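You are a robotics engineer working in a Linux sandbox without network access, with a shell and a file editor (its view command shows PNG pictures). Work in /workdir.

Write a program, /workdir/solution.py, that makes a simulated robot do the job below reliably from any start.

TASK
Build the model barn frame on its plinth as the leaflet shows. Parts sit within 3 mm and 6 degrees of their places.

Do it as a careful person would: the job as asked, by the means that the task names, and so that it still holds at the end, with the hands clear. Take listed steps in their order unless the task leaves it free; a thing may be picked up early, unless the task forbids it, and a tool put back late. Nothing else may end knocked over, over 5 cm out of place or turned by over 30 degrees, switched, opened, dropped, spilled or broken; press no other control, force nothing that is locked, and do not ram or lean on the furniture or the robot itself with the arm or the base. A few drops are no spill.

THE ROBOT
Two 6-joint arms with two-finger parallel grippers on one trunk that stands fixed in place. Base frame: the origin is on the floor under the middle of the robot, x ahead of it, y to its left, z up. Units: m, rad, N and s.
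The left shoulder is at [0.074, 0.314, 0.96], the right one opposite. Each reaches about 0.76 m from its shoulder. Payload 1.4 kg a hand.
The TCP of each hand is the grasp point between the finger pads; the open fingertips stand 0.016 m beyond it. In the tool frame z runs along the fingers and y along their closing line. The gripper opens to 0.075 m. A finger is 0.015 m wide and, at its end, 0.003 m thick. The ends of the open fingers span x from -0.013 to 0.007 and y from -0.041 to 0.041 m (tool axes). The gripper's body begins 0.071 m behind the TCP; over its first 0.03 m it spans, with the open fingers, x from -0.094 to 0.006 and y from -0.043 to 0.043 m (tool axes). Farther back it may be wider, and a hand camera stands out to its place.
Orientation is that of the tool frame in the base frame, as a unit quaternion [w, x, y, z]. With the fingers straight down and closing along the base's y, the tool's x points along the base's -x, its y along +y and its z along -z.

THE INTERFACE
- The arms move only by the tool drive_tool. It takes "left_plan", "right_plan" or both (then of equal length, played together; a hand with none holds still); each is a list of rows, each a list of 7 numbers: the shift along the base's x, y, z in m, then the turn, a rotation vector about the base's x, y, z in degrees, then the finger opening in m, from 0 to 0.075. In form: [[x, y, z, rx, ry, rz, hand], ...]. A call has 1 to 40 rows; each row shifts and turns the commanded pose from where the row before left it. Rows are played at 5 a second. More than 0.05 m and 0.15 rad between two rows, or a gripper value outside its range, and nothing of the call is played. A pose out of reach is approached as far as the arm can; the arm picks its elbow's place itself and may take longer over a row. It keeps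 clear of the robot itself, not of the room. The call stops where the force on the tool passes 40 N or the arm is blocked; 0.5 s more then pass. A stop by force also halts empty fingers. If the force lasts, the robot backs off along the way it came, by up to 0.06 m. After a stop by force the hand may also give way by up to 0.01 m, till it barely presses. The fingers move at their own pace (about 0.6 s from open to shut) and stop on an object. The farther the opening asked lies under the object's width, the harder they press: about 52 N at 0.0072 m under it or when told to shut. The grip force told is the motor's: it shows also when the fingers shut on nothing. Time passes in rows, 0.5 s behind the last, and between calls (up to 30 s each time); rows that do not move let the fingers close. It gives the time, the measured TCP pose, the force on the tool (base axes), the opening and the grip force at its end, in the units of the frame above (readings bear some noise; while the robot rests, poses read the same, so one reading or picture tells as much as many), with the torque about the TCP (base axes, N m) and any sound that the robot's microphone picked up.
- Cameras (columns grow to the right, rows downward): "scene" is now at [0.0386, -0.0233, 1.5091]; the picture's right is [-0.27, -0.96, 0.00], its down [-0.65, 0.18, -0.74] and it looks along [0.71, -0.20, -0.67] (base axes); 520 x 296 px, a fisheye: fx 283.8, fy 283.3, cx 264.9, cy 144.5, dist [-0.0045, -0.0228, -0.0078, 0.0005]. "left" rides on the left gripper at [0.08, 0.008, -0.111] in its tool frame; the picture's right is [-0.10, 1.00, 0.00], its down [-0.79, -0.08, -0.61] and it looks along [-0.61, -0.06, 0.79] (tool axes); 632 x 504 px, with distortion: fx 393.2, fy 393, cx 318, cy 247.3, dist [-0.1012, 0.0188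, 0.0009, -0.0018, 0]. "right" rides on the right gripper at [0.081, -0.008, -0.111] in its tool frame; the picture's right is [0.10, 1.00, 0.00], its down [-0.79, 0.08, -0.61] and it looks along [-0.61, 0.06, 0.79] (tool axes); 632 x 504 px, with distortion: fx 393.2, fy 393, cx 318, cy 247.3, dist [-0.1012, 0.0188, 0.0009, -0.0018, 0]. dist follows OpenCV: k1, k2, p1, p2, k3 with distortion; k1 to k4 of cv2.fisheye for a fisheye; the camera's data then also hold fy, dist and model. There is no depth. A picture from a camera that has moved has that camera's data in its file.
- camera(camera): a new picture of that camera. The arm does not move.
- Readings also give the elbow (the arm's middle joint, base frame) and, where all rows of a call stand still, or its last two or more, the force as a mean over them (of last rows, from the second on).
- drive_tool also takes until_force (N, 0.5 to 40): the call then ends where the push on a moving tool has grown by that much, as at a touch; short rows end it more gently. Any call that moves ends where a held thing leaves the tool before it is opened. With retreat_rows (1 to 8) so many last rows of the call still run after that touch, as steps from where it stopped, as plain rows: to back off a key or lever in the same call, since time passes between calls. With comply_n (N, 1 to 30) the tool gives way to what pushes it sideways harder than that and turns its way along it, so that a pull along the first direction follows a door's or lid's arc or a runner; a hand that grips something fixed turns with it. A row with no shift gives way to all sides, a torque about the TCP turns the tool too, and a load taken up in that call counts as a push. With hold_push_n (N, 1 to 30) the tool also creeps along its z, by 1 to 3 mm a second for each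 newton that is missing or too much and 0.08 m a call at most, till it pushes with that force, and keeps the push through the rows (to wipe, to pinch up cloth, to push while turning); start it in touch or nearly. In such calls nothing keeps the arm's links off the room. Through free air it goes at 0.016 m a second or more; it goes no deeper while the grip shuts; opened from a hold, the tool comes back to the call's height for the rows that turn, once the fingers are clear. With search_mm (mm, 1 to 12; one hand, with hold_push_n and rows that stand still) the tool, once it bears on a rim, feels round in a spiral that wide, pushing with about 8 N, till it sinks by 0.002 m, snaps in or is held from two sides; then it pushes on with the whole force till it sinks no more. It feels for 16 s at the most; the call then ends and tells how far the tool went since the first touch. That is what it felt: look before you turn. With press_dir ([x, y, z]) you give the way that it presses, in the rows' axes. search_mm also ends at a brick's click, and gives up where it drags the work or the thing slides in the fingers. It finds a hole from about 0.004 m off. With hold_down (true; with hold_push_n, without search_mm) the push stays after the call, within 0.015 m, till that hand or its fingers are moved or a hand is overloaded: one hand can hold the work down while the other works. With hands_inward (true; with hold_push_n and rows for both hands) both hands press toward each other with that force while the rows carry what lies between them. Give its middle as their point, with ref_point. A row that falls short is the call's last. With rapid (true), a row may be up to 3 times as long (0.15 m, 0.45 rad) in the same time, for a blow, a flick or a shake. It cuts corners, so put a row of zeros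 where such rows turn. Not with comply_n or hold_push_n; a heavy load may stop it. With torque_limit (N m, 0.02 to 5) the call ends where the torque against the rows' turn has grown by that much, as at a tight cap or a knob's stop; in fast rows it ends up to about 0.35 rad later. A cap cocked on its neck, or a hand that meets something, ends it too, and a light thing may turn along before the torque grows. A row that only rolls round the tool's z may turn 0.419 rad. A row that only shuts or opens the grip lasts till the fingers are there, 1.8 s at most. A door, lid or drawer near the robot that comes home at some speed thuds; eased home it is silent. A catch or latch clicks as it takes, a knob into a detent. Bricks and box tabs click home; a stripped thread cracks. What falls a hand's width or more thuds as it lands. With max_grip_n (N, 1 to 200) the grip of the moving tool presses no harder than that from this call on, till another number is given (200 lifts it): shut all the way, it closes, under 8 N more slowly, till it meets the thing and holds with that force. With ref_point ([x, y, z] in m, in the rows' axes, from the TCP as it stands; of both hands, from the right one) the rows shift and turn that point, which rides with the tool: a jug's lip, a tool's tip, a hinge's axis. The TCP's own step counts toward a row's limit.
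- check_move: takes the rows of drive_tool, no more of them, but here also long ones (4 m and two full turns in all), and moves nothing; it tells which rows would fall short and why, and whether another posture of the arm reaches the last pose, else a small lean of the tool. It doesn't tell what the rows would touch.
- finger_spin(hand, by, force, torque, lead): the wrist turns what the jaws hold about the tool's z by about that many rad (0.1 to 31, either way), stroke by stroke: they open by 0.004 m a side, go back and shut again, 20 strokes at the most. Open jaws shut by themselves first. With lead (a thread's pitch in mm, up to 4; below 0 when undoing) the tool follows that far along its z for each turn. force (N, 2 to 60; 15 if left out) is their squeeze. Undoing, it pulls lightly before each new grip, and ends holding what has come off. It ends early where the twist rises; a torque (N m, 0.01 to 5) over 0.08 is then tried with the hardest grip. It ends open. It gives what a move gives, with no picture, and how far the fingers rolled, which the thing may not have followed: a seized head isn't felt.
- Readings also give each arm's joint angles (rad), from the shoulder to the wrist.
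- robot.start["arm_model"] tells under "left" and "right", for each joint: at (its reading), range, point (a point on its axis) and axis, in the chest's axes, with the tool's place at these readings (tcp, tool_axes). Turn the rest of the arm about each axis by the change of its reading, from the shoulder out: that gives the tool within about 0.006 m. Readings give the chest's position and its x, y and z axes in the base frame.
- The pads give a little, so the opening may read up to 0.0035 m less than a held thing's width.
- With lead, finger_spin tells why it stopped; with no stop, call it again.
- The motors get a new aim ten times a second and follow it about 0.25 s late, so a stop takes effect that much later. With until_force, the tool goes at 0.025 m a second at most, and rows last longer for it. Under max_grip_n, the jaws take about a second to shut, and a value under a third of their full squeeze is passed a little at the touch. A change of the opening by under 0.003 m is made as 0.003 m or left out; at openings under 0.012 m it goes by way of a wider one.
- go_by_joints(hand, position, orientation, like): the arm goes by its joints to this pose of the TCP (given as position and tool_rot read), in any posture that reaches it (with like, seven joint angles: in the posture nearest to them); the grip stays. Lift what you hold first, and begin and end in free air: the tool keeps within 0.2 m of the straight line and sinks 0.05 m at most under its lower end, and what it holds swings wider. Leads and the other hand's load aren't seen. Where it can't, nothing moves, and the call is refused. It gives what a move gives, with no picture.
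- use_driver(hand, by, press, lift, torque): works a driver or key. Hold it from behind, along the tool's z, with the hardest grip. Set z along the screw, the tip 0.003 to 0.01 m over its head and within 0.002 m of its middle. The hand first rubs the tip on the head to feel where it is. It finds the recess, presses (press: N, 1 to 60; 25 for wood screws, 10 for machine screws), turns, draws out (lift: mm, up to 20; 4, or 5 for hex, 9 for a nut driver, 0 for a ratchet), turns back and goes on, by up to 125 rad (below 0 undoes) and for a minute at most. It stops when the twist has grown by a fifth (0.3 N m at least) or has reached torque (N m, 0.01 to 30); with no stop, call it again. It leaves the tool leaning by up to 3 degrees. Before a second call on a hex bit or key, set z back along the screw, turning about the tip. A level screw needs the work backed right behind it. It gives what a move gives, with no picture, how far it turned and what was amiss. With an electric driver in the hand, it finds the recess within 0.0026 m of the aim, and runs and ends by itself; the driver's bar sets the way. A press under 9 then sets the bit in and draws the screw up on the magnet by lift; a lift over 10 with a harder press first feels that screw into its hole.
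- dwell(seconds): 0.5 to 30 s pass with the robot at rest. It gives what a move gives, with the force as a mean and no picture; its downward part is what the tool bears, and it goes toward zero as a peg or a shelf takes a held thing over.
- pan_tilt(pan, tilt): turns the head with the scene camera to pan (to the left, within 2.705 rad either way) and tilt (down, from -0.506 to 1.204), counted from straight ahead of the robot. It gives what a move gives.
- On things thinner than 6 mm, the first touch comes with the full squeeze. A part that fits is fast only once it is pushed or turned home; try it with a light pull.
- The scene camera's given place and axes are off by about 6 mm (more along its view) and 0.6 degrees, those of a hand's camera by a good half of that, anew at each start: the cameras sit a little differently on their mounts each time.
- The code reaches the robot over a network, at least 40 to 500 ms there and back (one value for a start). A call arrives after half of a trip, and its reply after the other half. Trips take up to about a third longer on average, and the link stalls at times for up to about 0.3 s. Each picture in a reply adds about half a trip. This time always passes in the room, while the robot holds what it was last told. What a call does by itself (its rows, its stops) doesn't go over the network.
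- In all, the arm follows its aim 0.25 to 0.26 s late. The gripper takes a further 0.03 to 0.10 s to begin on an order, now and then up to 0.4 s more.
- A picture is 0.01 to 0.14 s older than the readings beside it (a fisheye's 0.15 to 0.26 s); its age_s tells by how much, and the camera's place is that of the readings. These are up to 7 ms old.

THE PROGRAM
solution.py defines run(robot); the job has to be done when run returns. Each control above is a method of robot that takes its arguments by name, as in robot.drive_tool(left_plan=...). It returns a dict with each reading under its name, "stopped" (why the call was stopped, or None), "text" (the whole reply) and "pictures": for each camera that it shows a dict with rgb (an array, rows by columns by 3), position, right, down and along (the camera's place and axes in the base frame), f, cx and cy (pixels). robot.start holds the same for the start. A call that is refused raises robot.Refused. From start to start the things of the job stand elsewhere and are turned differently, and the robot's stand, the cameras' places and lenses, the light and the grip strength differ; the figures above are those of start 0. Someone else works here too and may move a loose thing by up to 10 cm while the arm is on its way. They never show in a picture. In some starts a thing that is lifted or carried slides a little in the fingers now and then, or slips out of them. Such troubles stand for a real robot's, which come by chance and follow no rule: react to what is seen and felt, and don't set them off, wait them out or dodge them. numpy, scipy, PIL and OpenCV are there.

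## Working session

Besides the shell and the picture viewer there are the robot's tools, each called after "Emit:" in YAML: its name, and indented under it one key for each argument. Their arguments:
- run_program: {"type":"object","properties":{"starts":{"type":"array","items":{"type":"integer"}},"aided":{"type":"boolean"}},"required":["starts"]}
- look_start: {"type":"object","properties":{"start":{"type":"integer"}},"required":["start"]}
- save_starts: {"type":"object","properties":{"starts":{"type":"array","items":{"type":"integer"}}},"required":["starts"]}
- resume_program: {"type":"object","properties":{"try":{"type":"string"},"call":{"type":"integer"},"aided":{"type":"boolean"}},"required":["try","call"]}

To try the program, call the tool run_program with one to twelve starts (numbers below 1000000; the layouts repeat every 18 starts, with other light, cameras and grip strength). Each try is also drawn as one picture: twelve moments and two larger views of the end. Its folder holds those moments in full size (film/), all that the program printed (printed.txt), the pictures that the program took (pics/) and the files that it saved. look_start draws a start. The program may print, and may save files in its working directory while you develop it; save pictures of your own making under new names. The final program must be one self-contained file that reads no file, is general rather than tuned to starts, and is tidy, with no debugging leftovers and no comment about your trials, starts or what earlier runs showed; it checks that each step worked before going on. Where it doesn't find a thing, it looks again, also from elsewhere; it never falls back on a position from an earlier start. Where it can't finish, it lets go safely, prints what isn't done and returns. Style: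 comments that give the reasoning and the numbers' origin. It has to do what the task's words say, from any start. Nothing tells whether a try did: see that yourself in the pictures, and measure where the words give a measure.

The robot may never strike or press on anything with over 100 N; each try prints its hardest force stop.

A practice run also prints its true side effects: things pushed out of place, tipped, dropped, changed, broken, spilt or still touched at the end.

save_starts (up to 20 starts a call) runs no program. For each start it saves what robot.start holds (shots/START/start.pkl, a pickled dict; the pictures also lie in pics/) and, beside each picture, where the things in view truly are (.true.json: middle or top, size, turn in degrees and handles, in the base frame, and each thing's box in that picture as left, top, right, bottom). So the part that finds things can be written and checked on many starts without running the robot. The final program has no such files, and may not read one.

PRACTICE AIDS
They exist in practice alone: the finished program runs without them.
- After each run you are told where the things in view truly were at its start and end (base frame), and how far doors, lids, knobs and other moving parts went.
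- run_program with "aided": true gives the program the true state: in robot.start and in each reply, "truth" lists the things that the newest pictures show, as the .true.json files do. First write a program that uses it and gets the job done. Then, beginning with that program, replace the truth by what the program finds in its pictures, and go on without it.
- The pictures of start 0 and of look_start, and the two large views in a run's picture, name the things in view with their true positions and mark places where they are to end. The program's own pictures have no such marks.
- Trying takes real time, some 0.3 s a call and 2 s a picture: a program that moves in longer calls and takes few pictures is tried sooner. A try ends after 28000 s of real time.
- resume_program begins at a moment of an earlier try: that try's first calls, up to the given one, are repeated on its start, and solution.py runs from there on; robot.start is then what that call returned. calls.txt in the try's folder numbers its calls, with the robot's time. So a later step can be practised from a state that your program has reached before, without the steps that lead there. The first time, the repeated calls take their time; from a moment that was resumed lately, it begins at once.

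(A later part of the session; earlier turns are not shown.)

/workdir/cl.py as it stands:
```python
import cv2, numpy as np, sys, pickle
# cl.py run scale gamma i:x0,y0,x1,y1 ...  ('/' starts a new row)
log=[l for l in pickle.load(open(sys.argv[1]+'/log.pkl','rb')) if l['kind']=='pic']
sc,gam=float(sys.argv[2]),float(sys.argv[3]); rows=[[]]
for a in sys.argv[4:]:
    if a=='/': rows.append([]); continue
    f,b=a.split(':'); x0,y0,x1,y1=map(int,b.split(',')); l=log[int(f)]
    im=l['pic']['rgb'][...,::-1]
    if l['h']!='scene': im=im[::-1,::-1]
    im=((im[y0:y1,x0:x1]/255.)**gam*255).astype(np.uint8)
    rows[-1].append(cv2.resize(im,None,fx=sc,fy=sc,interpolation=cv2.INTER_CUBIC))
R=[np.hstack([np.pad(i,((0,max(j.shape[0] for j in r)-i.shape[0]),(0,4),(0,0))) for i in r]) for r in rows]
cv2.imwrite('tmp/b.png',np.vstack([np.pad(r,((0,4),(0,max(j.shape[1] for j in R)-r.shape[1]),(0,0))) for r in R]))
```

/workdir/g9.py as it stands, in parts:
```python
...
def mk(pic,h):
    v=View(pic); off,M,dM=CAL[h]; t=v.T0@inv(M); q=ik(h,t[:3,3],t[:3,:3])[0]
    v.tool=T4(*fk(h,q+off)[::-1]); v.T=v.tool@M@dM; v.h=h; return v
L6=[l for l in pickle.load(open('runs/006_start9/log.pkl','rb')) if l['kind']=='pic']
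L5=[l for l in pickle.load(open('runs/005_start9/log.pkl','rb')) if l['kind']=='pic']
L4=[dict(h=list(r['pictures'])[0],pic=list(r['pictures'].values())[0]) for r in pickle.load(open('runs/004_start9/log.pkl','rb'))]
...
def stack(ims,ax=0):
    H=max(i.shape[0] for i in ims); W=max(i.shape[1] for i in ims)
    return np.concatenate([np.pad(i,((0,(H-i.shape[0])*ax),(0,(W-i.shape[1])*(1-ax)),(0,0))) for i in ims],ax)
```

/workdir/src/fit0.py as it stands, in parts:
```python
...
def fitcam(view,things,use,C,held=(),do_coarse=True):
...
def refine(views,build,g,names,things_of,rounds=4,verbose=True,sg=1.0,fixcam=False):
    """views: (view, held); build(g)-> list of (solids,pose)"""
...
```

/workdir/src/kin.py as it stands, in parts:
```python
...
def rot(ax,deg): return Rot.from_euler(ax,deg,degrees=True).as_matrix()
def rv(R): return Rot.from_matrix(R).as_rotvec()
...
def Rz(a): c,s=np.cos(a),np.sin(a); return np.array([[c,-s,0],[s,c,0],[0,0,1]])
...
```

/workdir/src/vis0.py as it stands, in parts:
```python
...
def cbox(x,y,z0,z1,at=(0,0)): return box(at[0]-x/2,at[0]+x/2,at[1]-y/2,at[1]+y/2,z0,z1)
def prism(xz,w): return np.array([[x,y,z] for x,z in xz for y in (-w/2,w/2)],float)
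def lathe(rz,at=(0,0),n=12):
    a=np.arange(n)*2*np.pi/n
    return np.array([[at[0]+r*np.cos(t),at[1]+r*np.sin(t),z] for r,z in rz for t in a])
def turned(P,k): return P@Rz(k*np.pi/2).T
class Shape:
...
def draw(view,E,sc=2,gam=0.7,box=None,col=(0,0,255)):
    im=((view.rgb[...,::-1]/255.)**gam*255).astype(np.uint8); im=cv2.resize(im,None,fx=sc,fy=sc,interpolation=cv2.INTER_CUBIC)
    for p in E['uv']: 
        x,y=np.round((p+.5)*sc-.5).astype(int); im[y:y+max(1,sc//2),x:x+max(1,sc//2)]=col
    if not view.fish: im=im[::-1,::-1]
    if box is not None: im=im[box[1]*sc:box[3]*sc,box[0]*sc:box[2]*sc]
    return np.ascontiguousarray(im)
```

View /workdir/tmp/b.png

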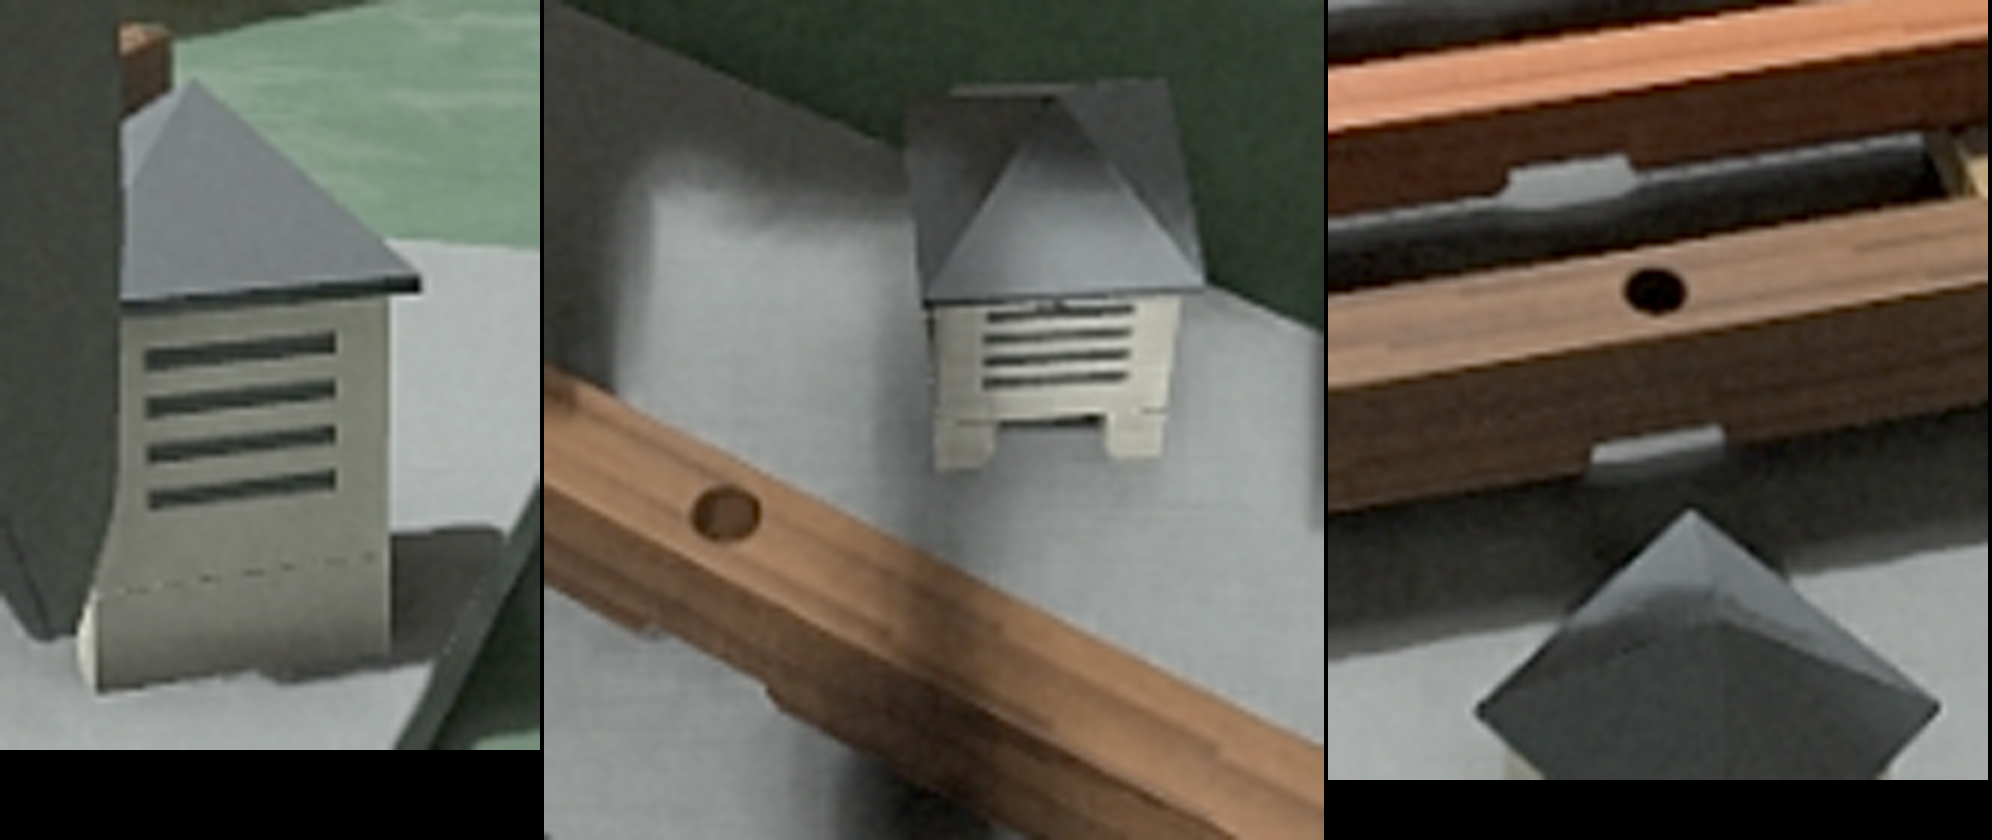

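```bash
cd /workdir; cat > src/geo0.py <<'E'
TABLE,STONE,TRAY,OAK,PINE,RED,BROWN,HOLE,GRIP,SLATE,WHITE=range(11)
G=dict(px=96.,py=48.,slab=11.6,so=30.,mouth=18.2,hole=14.5,ch=3.3,floor=14.,sw=14.,sh=19.4,st=27.8,
 post=96.,peg=3.,cone=111.,tip=1.,ptop=115.,pw=14.,
 tie=12.,rx=11.5,rin=49.,rtop=50.,king=5.,s0=32.5,s1=43.5,s2=47.8,sz=34.,stop=43.,slot=6.5,cheek=11.5,rz=60.,ttop=69.,
 bl=276.,bw=176.,bt=8.,bx=0.,hold=24.,hin=16.,hh=14.,rail=40.,rw=4.,rh=6.,rgap=16.,rackx=0.,racky=0.,racka=0.,
 tl=252.,tw=270.,tt=8.,bear=55.,bearw=10.,bearh=9.,be0=-75.,be1=125.,trx=0.,try_=0.,tra=0.,ty0=0.,
 hr=3.4,lr=3.,notch=15.,nd=4.,nd2=4.,lb=26.,leg=8.,lgap=13.,le=35.,le2=37.,lt=49.,lo0=13.,lod=5.,lot=2.,low=17.,lx=0.,ly=0.,la=0.)
def mirror(P): return np.asarray(P)*[-1,1,1]
def plinth(g):
    S=[(cbox(240,140,0,g['slab']),STONE)]
    o,m,h,t=g['so']/2,g['mouth']/2,g['hole']/2,g['st']
    wall=np.array([[r,s*r,z] for r,z in ((o,g['slab']),(o,t),(m,t),(h,t-g['ch']),(h,g['slab'])) for s in (-1,1)])
    for y in (-g['py'],g['py']):
        for x in (-g['px'],0,g['px']): S+=[(turned(wall,k)+[x,y,0],STONE) for k in range(4)]+[(cbox(g['hole'],g['hole'],5,g['floor'],(x,y)),STONE)]
        for x in (-g['px']/2,g['px']/2): S.append((cbox(g['px']-g['so'],g['sw'],g['slab'],g['sh'],(x,y)),STONE))
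    return S
def post(g): return [(np.vstack([cbox(g['pw'],g['pw'],1.5,g['post']),cbox(11,11,0,1)[::2]]),OAK),(lathe([(g['peg'],g['post']),(g['peg'],g['cone']),(g['tip'],g['ptop'])]),PINE)]
def truss(g):
    out=lambda x:g['tie']+(68-x)*(g['rz']-g['tie'])/(68-g['rx']); inn=lambda x:g['tie']+(g['rin']-x)*(g['rtop']-g['tie'])/(g['rin']-g['king'])
    s0,s1,s2=g['s0'],g['s1'],g['s2']
    H=[[(0,g['rz']),(g['rx'],g['rz']),(s0-1.5,out(s0-1.5)),(s0,out(s0)-3),(s0,inn(s0)),(0,inn(0))],
       [(s0,g['sz']),(s0,inn(s0)),(g['rin'],g['tie']),(68,g['tie']),(s2,out(s2)),(s1-1.5,g['sz'])],
       [(s1,28),(s2,28),(s2,g['stop']),(s1+1.8,g['stop']),(s1,g['stop']-3)],
       [(g['slot'],57),(g['cheek'],57),(g['cheek'],g['ttop']),(g['slot']+1.8,g['ttop']),(g['slot'],g['ttop']-3)]]
    return [(cbox(136,14,0,g['tie']),OAK),(cbox(2*g['king'],14,g['tie'],56),OAK)]+[(f(prism(p,14)),OAK) for p in H for f in (mirror,np.asarray)]
def spot(r,x,z): return lathe([(r,z-1),(r,z+.05)],(x,0)),HOLE
def plate(g): return [(cbox(224,14,0,10),PINE)]+[spot(g['hr'],x,10) for x in (-96,0,96)]
def beam(w,h,n,d,m):
    p=prism([(n/2,d+.5),(n/2,2),(n/2+1.5,0),(116,0),(116,d+.5)],w)
    return [(cbox(232,w,d,h),m),(p,m),(mirror(p),m)]
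def purlin(g): return beam(10,16,g['notch'],g['nd'],RED)
def ridge(g): return beam(12,22,g['notch'],g['nd2'],BROWN)+[spot(g['lr'],0,22)]
def lantern(g):
    b=g['lb']; leg=turned(prism([(g['lgap']/2,g['leg']),(g['lgap']/2,2.5),(g['lgap']/2+1.5,0),(b/2,0),(b/2,g['leg'])],b),1)
    S=[(cbox(b,b,g['leg'],g['le']),WHITE),(leg,WHITE),(turned(leg,2),WHITE),(np.vstack([cbox(30,30,g['le'],g['le2']),[0,0,g['lt']]]),SLATE),(lathe([(1,.5),(2.5,3),(2.5,g['leg'])]),OAK)]
    for k in range(4):
        z=g['lo0']+k*g['lod']; S+=[(turned(cbox(b+.1,g['low'],z,z+g['lot']),j),HOLE) for j in (0,1)]
    return S
def rack(g):
    S=[(cbox(g['bl'],g['bw'],0,g['bt'],(g['bx'],0)),TRAY)]
    wall=box(g['hin']/2,g['hold']/2,-g['hold']/2,g['hold']/2,g['bt'],g['bt']+g['hh'])
    S+=[(turned(wall,k)+[x,y,0],OAK) for k in range(4) for x in (-112,-64) for y in (-55,0,55)]
    S+=[(cbox(g['rw'],g['rail'],g['bt'],g['bt']+g['rh'],(x+s*(g['rgap']+g['rw'])/2,0)),OAK) for x in (0,55,110) for s in (-1,1)]
    return S
def tray(g): return [(cbox(g['tl'],g['tw'],0,g['tt'],(0,g['ty0'])),TRAY)]+[(box(x-g['bearw']/2,x+g['bearw']/2,g['be0'],g['be1'],g['tt'],g['tt']+g['bearh']),OAK) for x in (-g['bear'],g['bear'])]
def fingers(w):
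    f=np.array([[x,y,z] for x,y,z in [(7,0,17),(-13,0,17),(7,5,17),(-13,5,17),(7,0,-72),(-70,0,-72),(7,40,-72),(-70,40,-72)]],float)
    return [((f+[0,w*500-1,0])*[1,s,1],GRIP) for s in (-1,1)]+[(box(-95,7,-70,70,-100,-66),GRIP)]
def scene9(g):
    P=T4(rot('z',-91),[.477,.015,.74]); K=T4(rot('z',g['racka']/2),[.443+g['rackx']/1000,.254+g['racky']/1000,.74]); Y=T4(rot('z',g['tra']/2),[.44+g['trx']/1000,-.275+g['try_']/1000,.74])
    o=[(plinth(g),P),(rack(g),K),(tray(g),Y)]
    o+=[(post(g),K@T4(p=[x,y,.008])) for x in (-.112,-.064) for y in (-.055,0,.055)]+[(truss(g),K@T4(Rz(np.pi/2),[x,0,.008])) for x in (0,.055,.11)]
    o+=[(f(g),Y@T4(p=[0,y,.017])) for f,y in ((plate,.111),(plate,.067),(purlin,.025),(purlin,-.015),(ridge,-.056))]
    return o+[(lantern(g),T4(rot('z',124+g['la']*2),[.431+g['lx']/1000,-.382+g['ly']/1000,.748]))]
E
cat > t4.py <<'E'
exec(open('g9.py').read())
th=[(Shape(s),T) for s,T in scene9(G)]; use=list(range(len(th))); views=[]
for l in L4+L5[::3]+[L6[i] for i in (0,1,10,11)]:
    v=mk(l['pic'],l['h']); held=[(Shape(fingers(0.075)),inv(v.T)@v.tool)]; T=v.T
    E,t,w,s=fitcam(v,th,use,CC/9,held); del v.rid; D=inv(T)@v.T
    print(l['h'],round(s,2),w.mean().round(2),(D[:3,3]*1000).round(1),np.degrees(rv(D[:3,:3])).round(2))
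    views.append((v,held,use))
names=[k for k in G if k not in('px','py','ptop','ttop','bt','tt')]
refine(views,scene9,G,names,None,rounds=3,verbose=False,sg=2)
refine(views,scene9,G,names,None,rounds=4,verbose=False,sg=1)
refine(views,scene9,G,names,None,rounds=1,sg=.8)
th=[(Shape(s),T) for s,T in scene9(G)]; ims=[]
for i in (4,11,12,-2):
    v,held,_=views[i]; E,t,w,s=fitcam(v,th,use,CC,held,False); ims.append(draw(v,E,2,box=(80,190,560,504)))
cv2.imwrite('tmp/a.png',stack([stack(ims[:2],1),stack(ims[2:],1)]))
pickle.dump(G,open('tmp/G.pkl','wb'))
E
time python3 t4.py
```

```text
right 0.65 0.62 [ 0.1  6.1 -1.4] [0.3  0.21 0.35]
right 0.68 0.62 [ 2.7  3.9 -0.7] [-0.11  0.06 -0.33]
right 0.71 0.62 [0.1 4.6 2.8] [ 0.39  0.05 -0.38]
right 0.64 0.6 [-0.8  1.   1.8] [0.05 0.08 0.  ]
right 0.65 0.67 [ 4.6  7.1 -1.2] [-0.23  0.06 -0.37]
right 0.6 0.56 [ 2.   5.6 -0.2] [-0.5  -0.3  -0.33]
right 0.62 0.59 [1.1 6.8 0.6] [-0.46  0.34 -0.15]
right 0.69 0.73 [2.1 6.5 0.7] [-0.72  0.4  -0.05]
right 0.56 0.55 [-0.9  5.9  2.9] [-0.12  0.4  -0.12]
right 0.73 0.8 [ 2.4  6.2 -0.4] [-0.74  0.31 -0.04]
right 0.73 0.67 [-0.5  3.7  1.4] [-0.54  0.18  0.09]
right 0.66 0.72 [ 4.3  4.5 -2.5] [0.38 0.46 0.39]
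right 0.67 0.62 [-5.   5.9 -1.7] [-0.13  0.08 -0.47]
left 0.59 0.55 [-1.1  4.6 -0.2] [-0.46 -0.48  0.23]
left 0.62 0.6 [-3.4  4.8 -0.2] [-0.51 -0.6   0.31]
left 0.59 0.57 [-3.8  4.3  0.4] [-0.46 -0.56  0.3 ]
left 0.59 0.57 [3.5 5.9 1.4] [ 0.07 -0.43  0.31]
right 0.67 0.63 [-3.8 -0.7 -0.6] [-0.22  0.16  0.44]
right 0.63 0.55 [ 1.7  4.7 -1.7] [0.39 0.04 0.06]
right 0.65 0.52 [ 0.6  3.8 -0.5] [ 0.38 -0.1   0.2 ]
right 0.65 0.57 [ 1.5  4.4 -0.8] [0.64 0.2  0.21]
right 0.67 0.56 [-0.1  3.9  0. ] [ 0.52 -0.02  0.3 ]
right 0.69 0.63 [-1.7 -0.1  1.1] [-0.18  0.23 -0.02]
left 0.6 0.55 [6.6 0.6 0.9] [ 0.03 -1.06 -0.06]
left 0.58 0.56 [5.2 0.  1.8] [-0.2  -1.08  0.06]
left 0.58 0.51 [2.  2.1 1.1] [ 0.37 -1.11  0.34]
left 0.56 0.52 [ 4.1  1.1 -0.1] [-0.17 -0.55 -0.04]
left 0.61 0.55 [4.3 0.8 0.4] [-0.26 -0.93  0.45]
left 0.66 0.61 [-1.4  5.8 -0.1] [-0.73 -0.38 -0.07]
right 0.63 0.63 [ 4.   6.  -0.4] [-0.6   0.08 -0.34]
right 0.69 0.57 [-3.1  1.1 -2.1] [ 0.4   0.21 -0.07]
left 0.49 0.44 [-1.8  6.4  0.6] [-0.28 -0.06  0.32]
[0.664 0.263] {'slab': 13.74, 'so': 30.09, 'mouth': 18.2, 'hole': 14.59, 'ch': 3.21, 'floor': 13.92, 'sw': 13.74, 'sh': 21.57, 'st': 30.0, 'post': 96.25, 'peg': 3.1, 'cone': 112.69, 'tip': 1.13, 'pw': 14.0, 'tie': 11.84, 'rx': 12.01, 'rin': 49.63, 'rtop': 50.21, 'king': 5.08, 's0': 32.71, 's1': 43.04, 's2': 48.01, 'sz': 34.02, 'stop': 43.01, 'slot': 6.07, 'cheek': 12.01, 'rz': 60.13, 'bl': 279.28, 'bw': 179.71, 'bx': -0.19, 'hold': 26.06, 'hin': 18.26, 'hh': 16.21, 'rail': 47.83, 'rw': 4.61, 'rh': 8.82, 'rgap': 16.24, 'rackx': 0.53, 'racky': 0.1, 'racka': -0.55, 'tl': 259.26, 'tw': 265.2, 'bear': 55.02, 'bearw': 9.89, 'bearh': 8.75, 'be0': -74.84, 'be1': 123.91, 'trx': -1.83, 'try_': 0.15, 'tra': -0.54, 'ty0': -0.19, 'hr': 3.34, 'lr': 3.41, 'notch': 14.91, 'nd': 4.17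, 'nd2': 4.12, 'lb': 25.99, 'leg': 9.22, 'lgap': 12.76, 'le': 32.93, 'le2': 34.61, 'lt': 49.11, 'lo0': 13.64, 'lod': 4.0, 'lot': 2.06, 'low': 16.02, 'lx': -2.29, 'ly': 0.14, 'la': -0.27}
real	1m19.681s
user	1m57.091s
sys	0m0.742s
```

View /workdir/tmp/a.png

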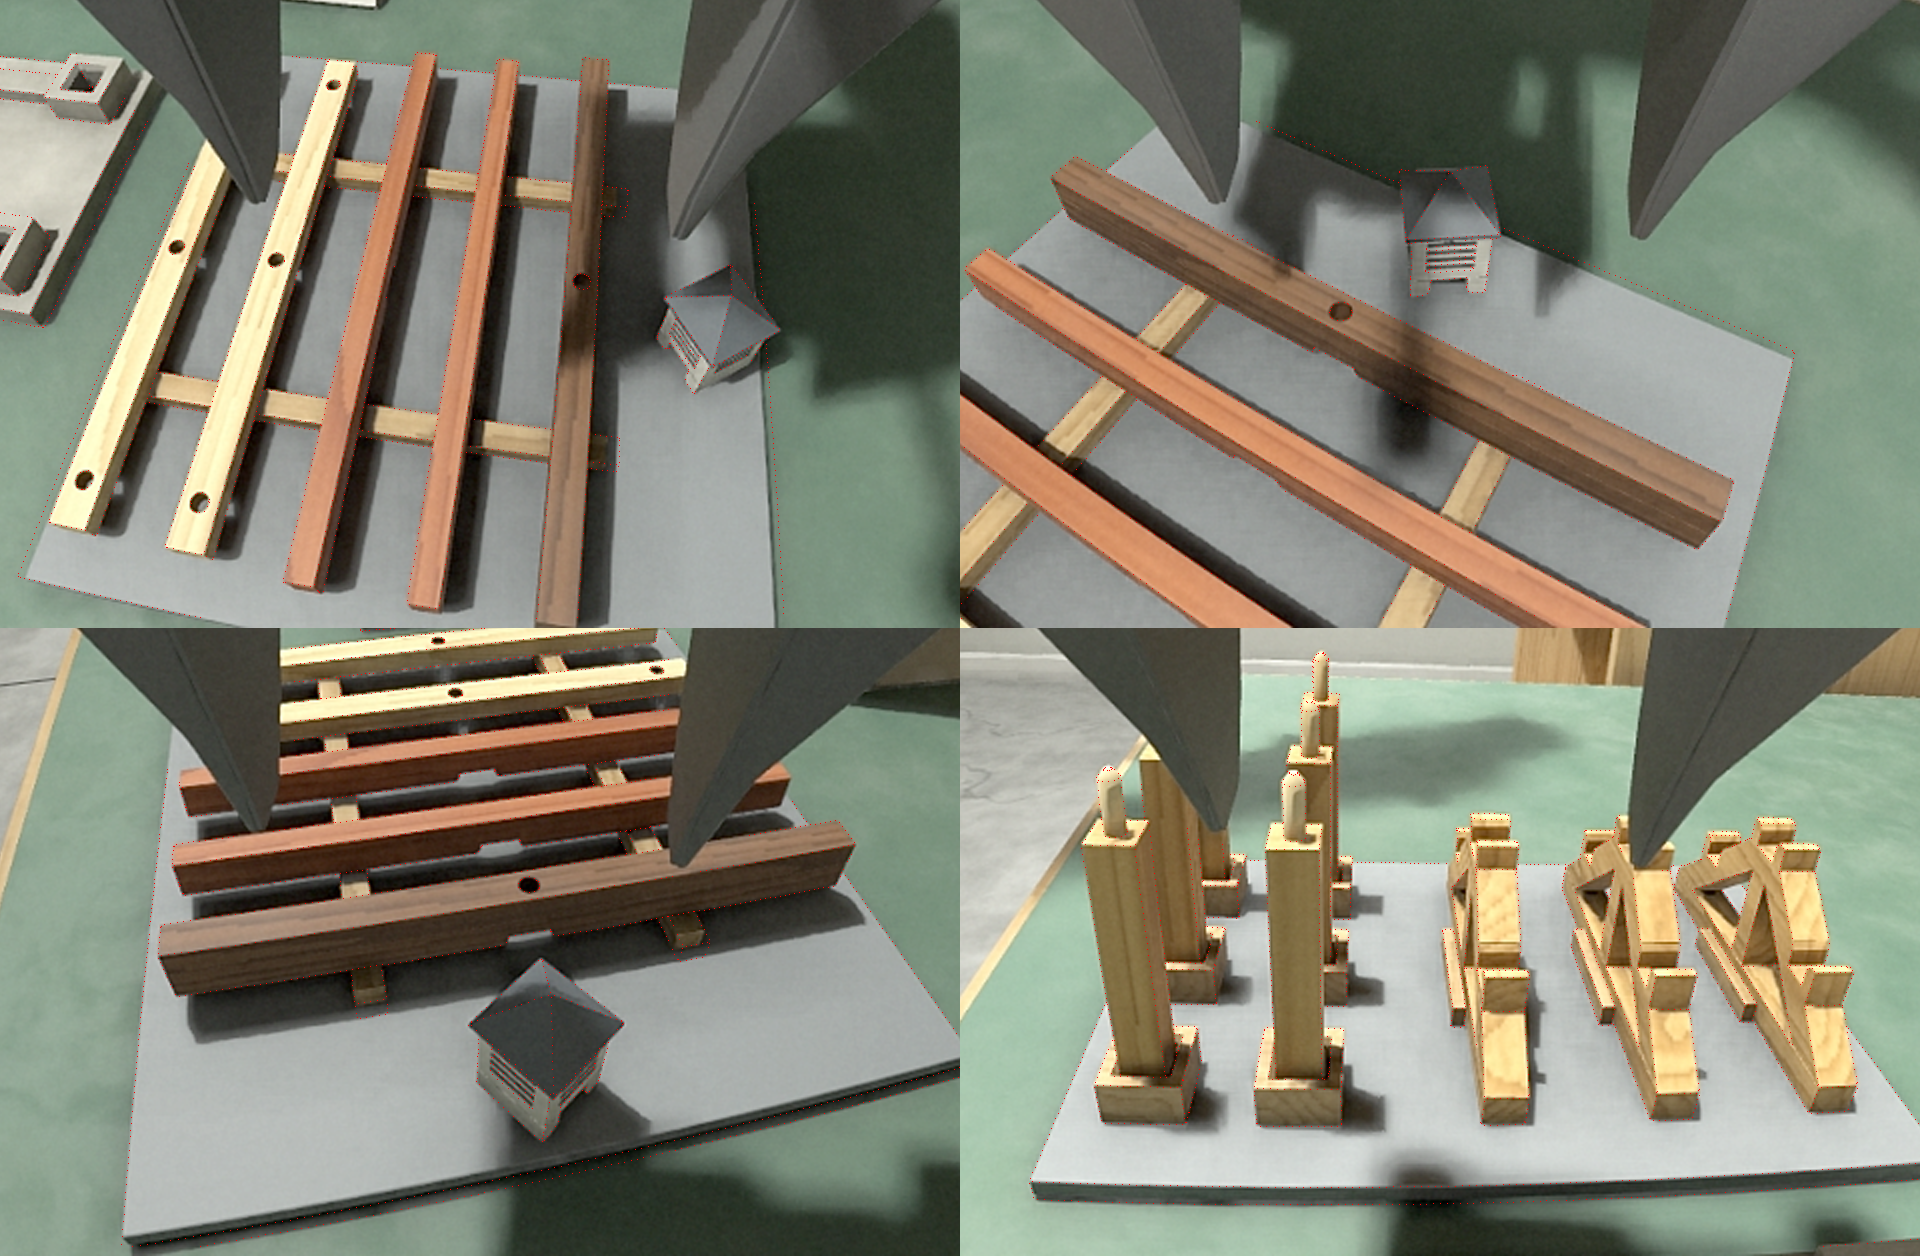

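```bash
cd /workdir
python3 cl.py runs/006_start9 3 0.55 1:40,30,260,310 1:380,60,620,320 7:160,60,430,320 / 22:0,90,180,350 23:50,90,300,370 15:190,30,420,310
```

```text
(no output)
```

View /workdir/tmp/b.png

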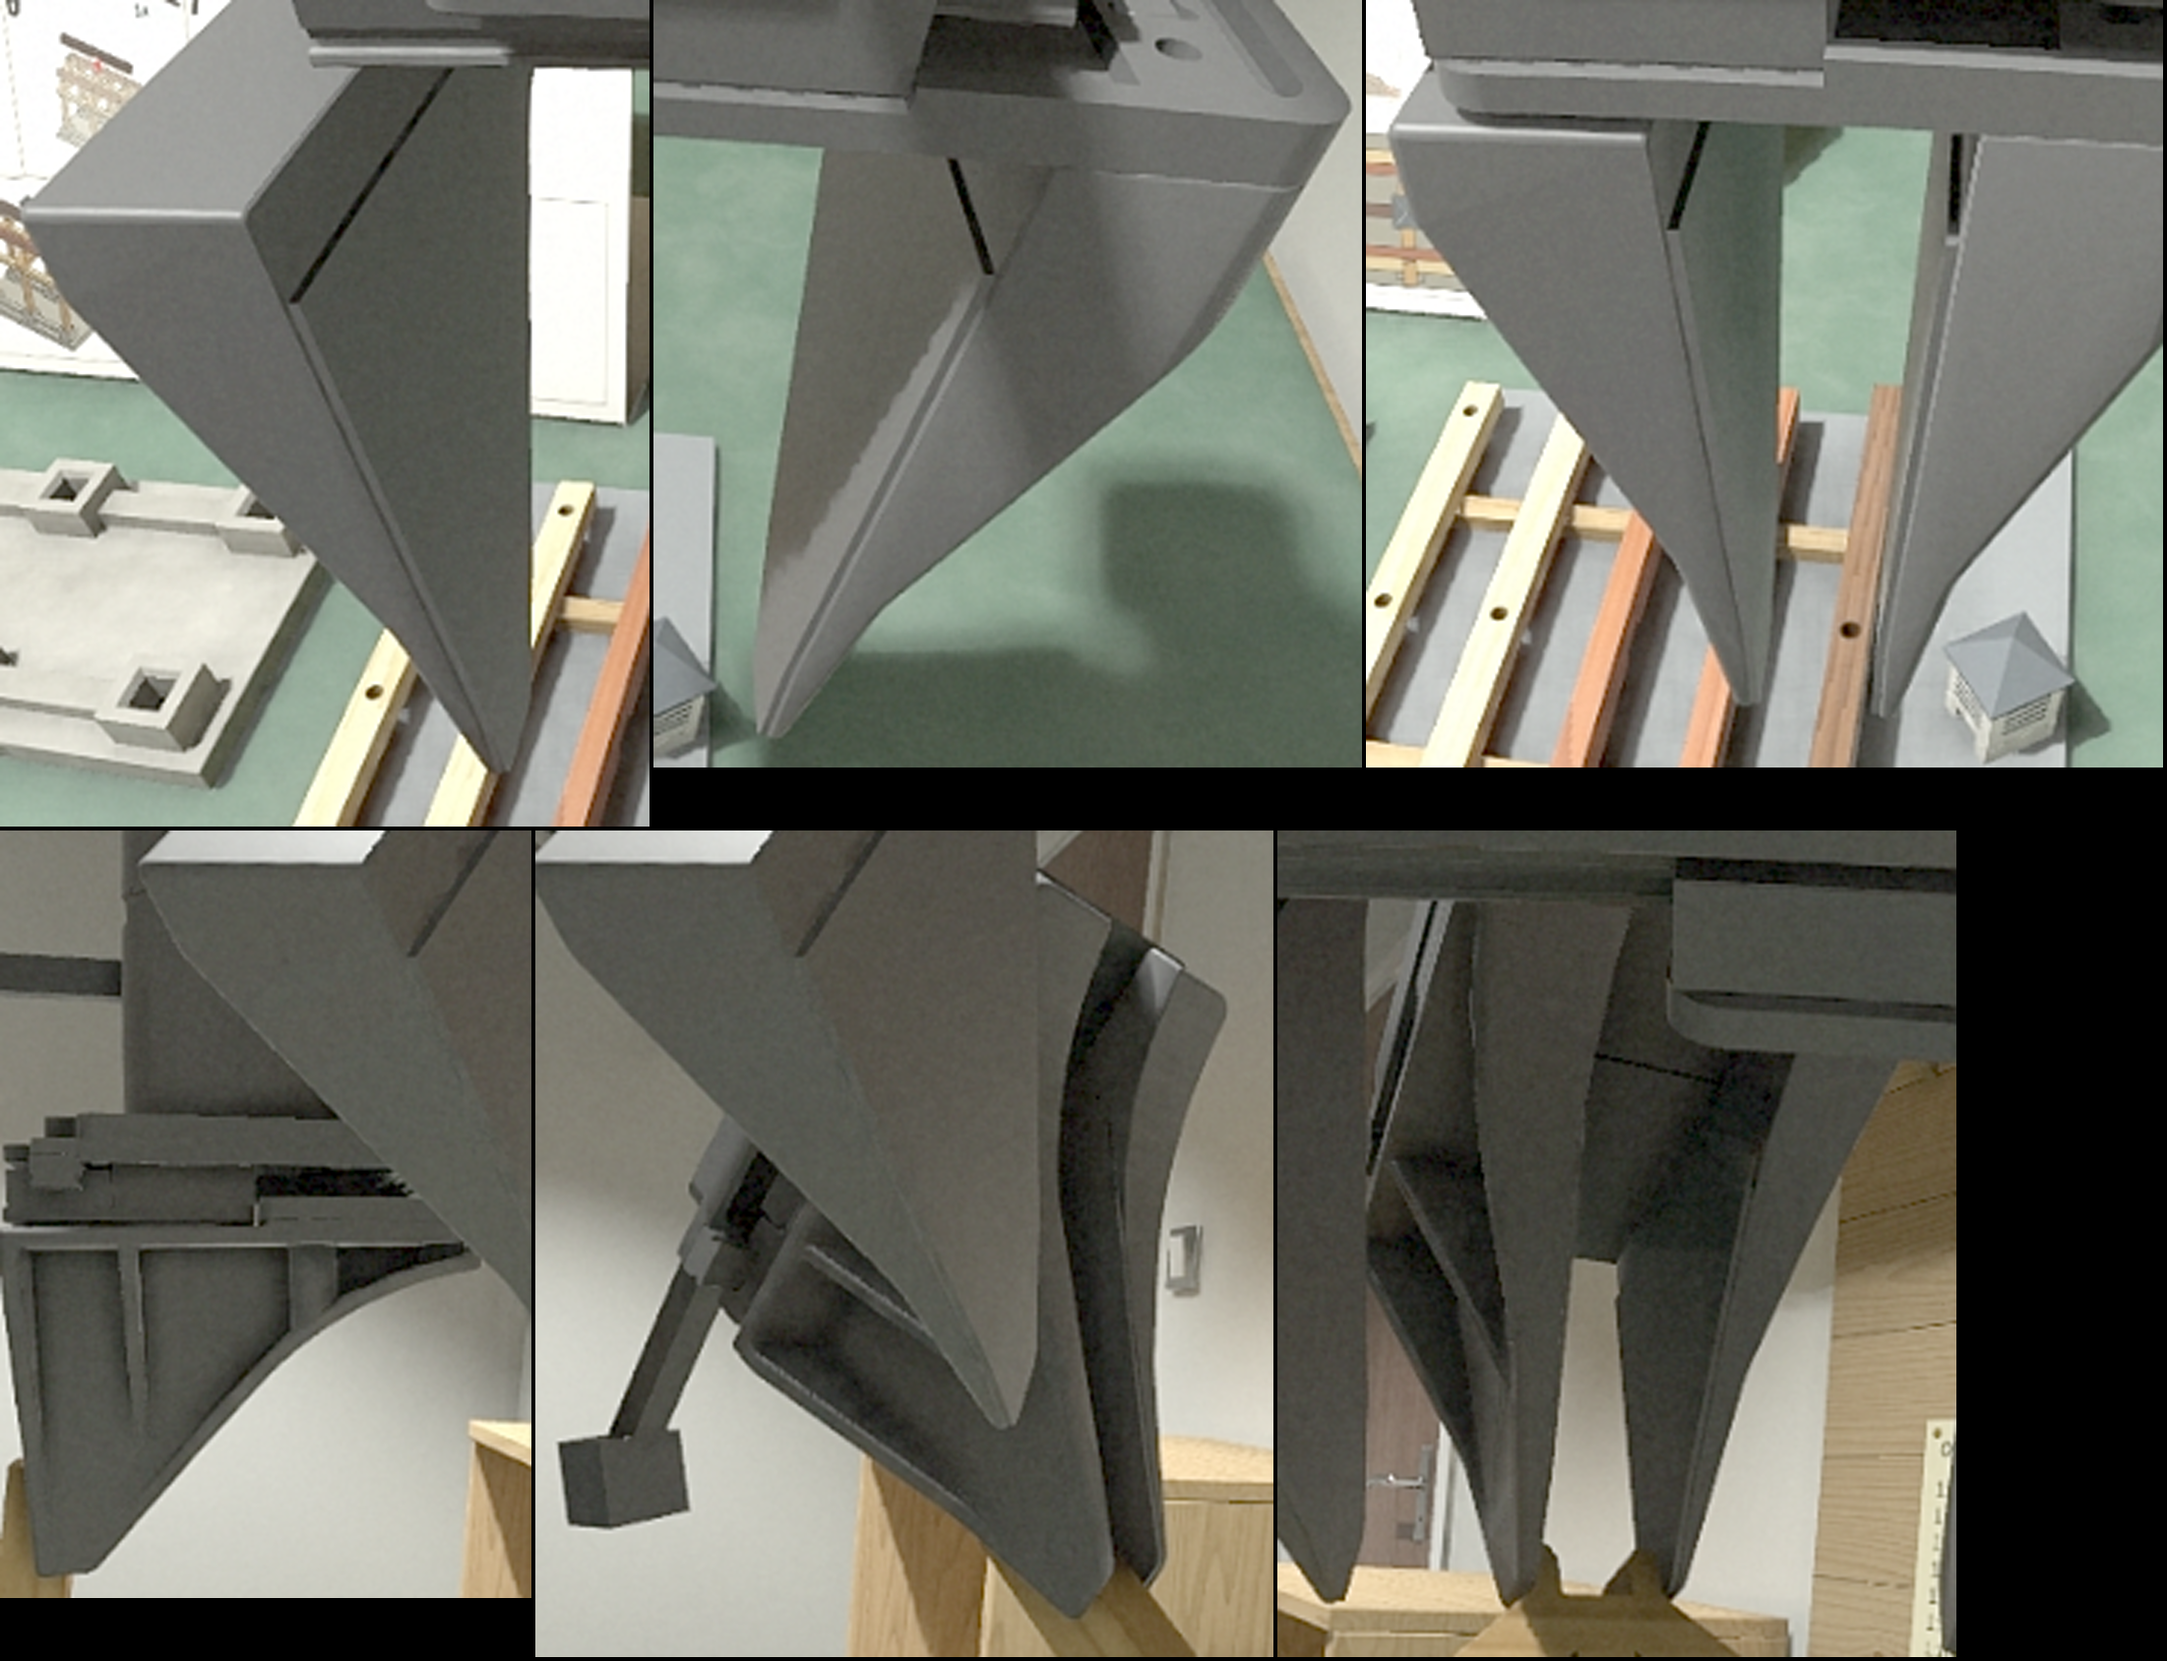

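```bash
cd /workdir; ls . src tmp runs; wc -l src/*
```

```text
.:
cl.py
crop.py
g9.py
ml.py
mont.py
pics
runs
shots
solution.py
src
start0
t1.py
t2.py
t3.py
t4.py
tmp

runs:
002_start1
003_start1
004_start9
005_start9
006_start9
007_start9

src:
dev.py
e1.py
e2.py
e3.py
fit0.py
geo0.py
kin.py
vis0.py

tmp:
G.pkl
a.png
b.png
c.png
cal9.pkl
cal9_left.pkl
cal9_right.pkl
   39 src/dev.py
   27 src/e1.py
   61 src/e2.py
   48 src/e3.py
   75 src/fit0.py
   54 src/geo0.py
   32 src/kin.py
  104 src/vis0.py
  440 total
```

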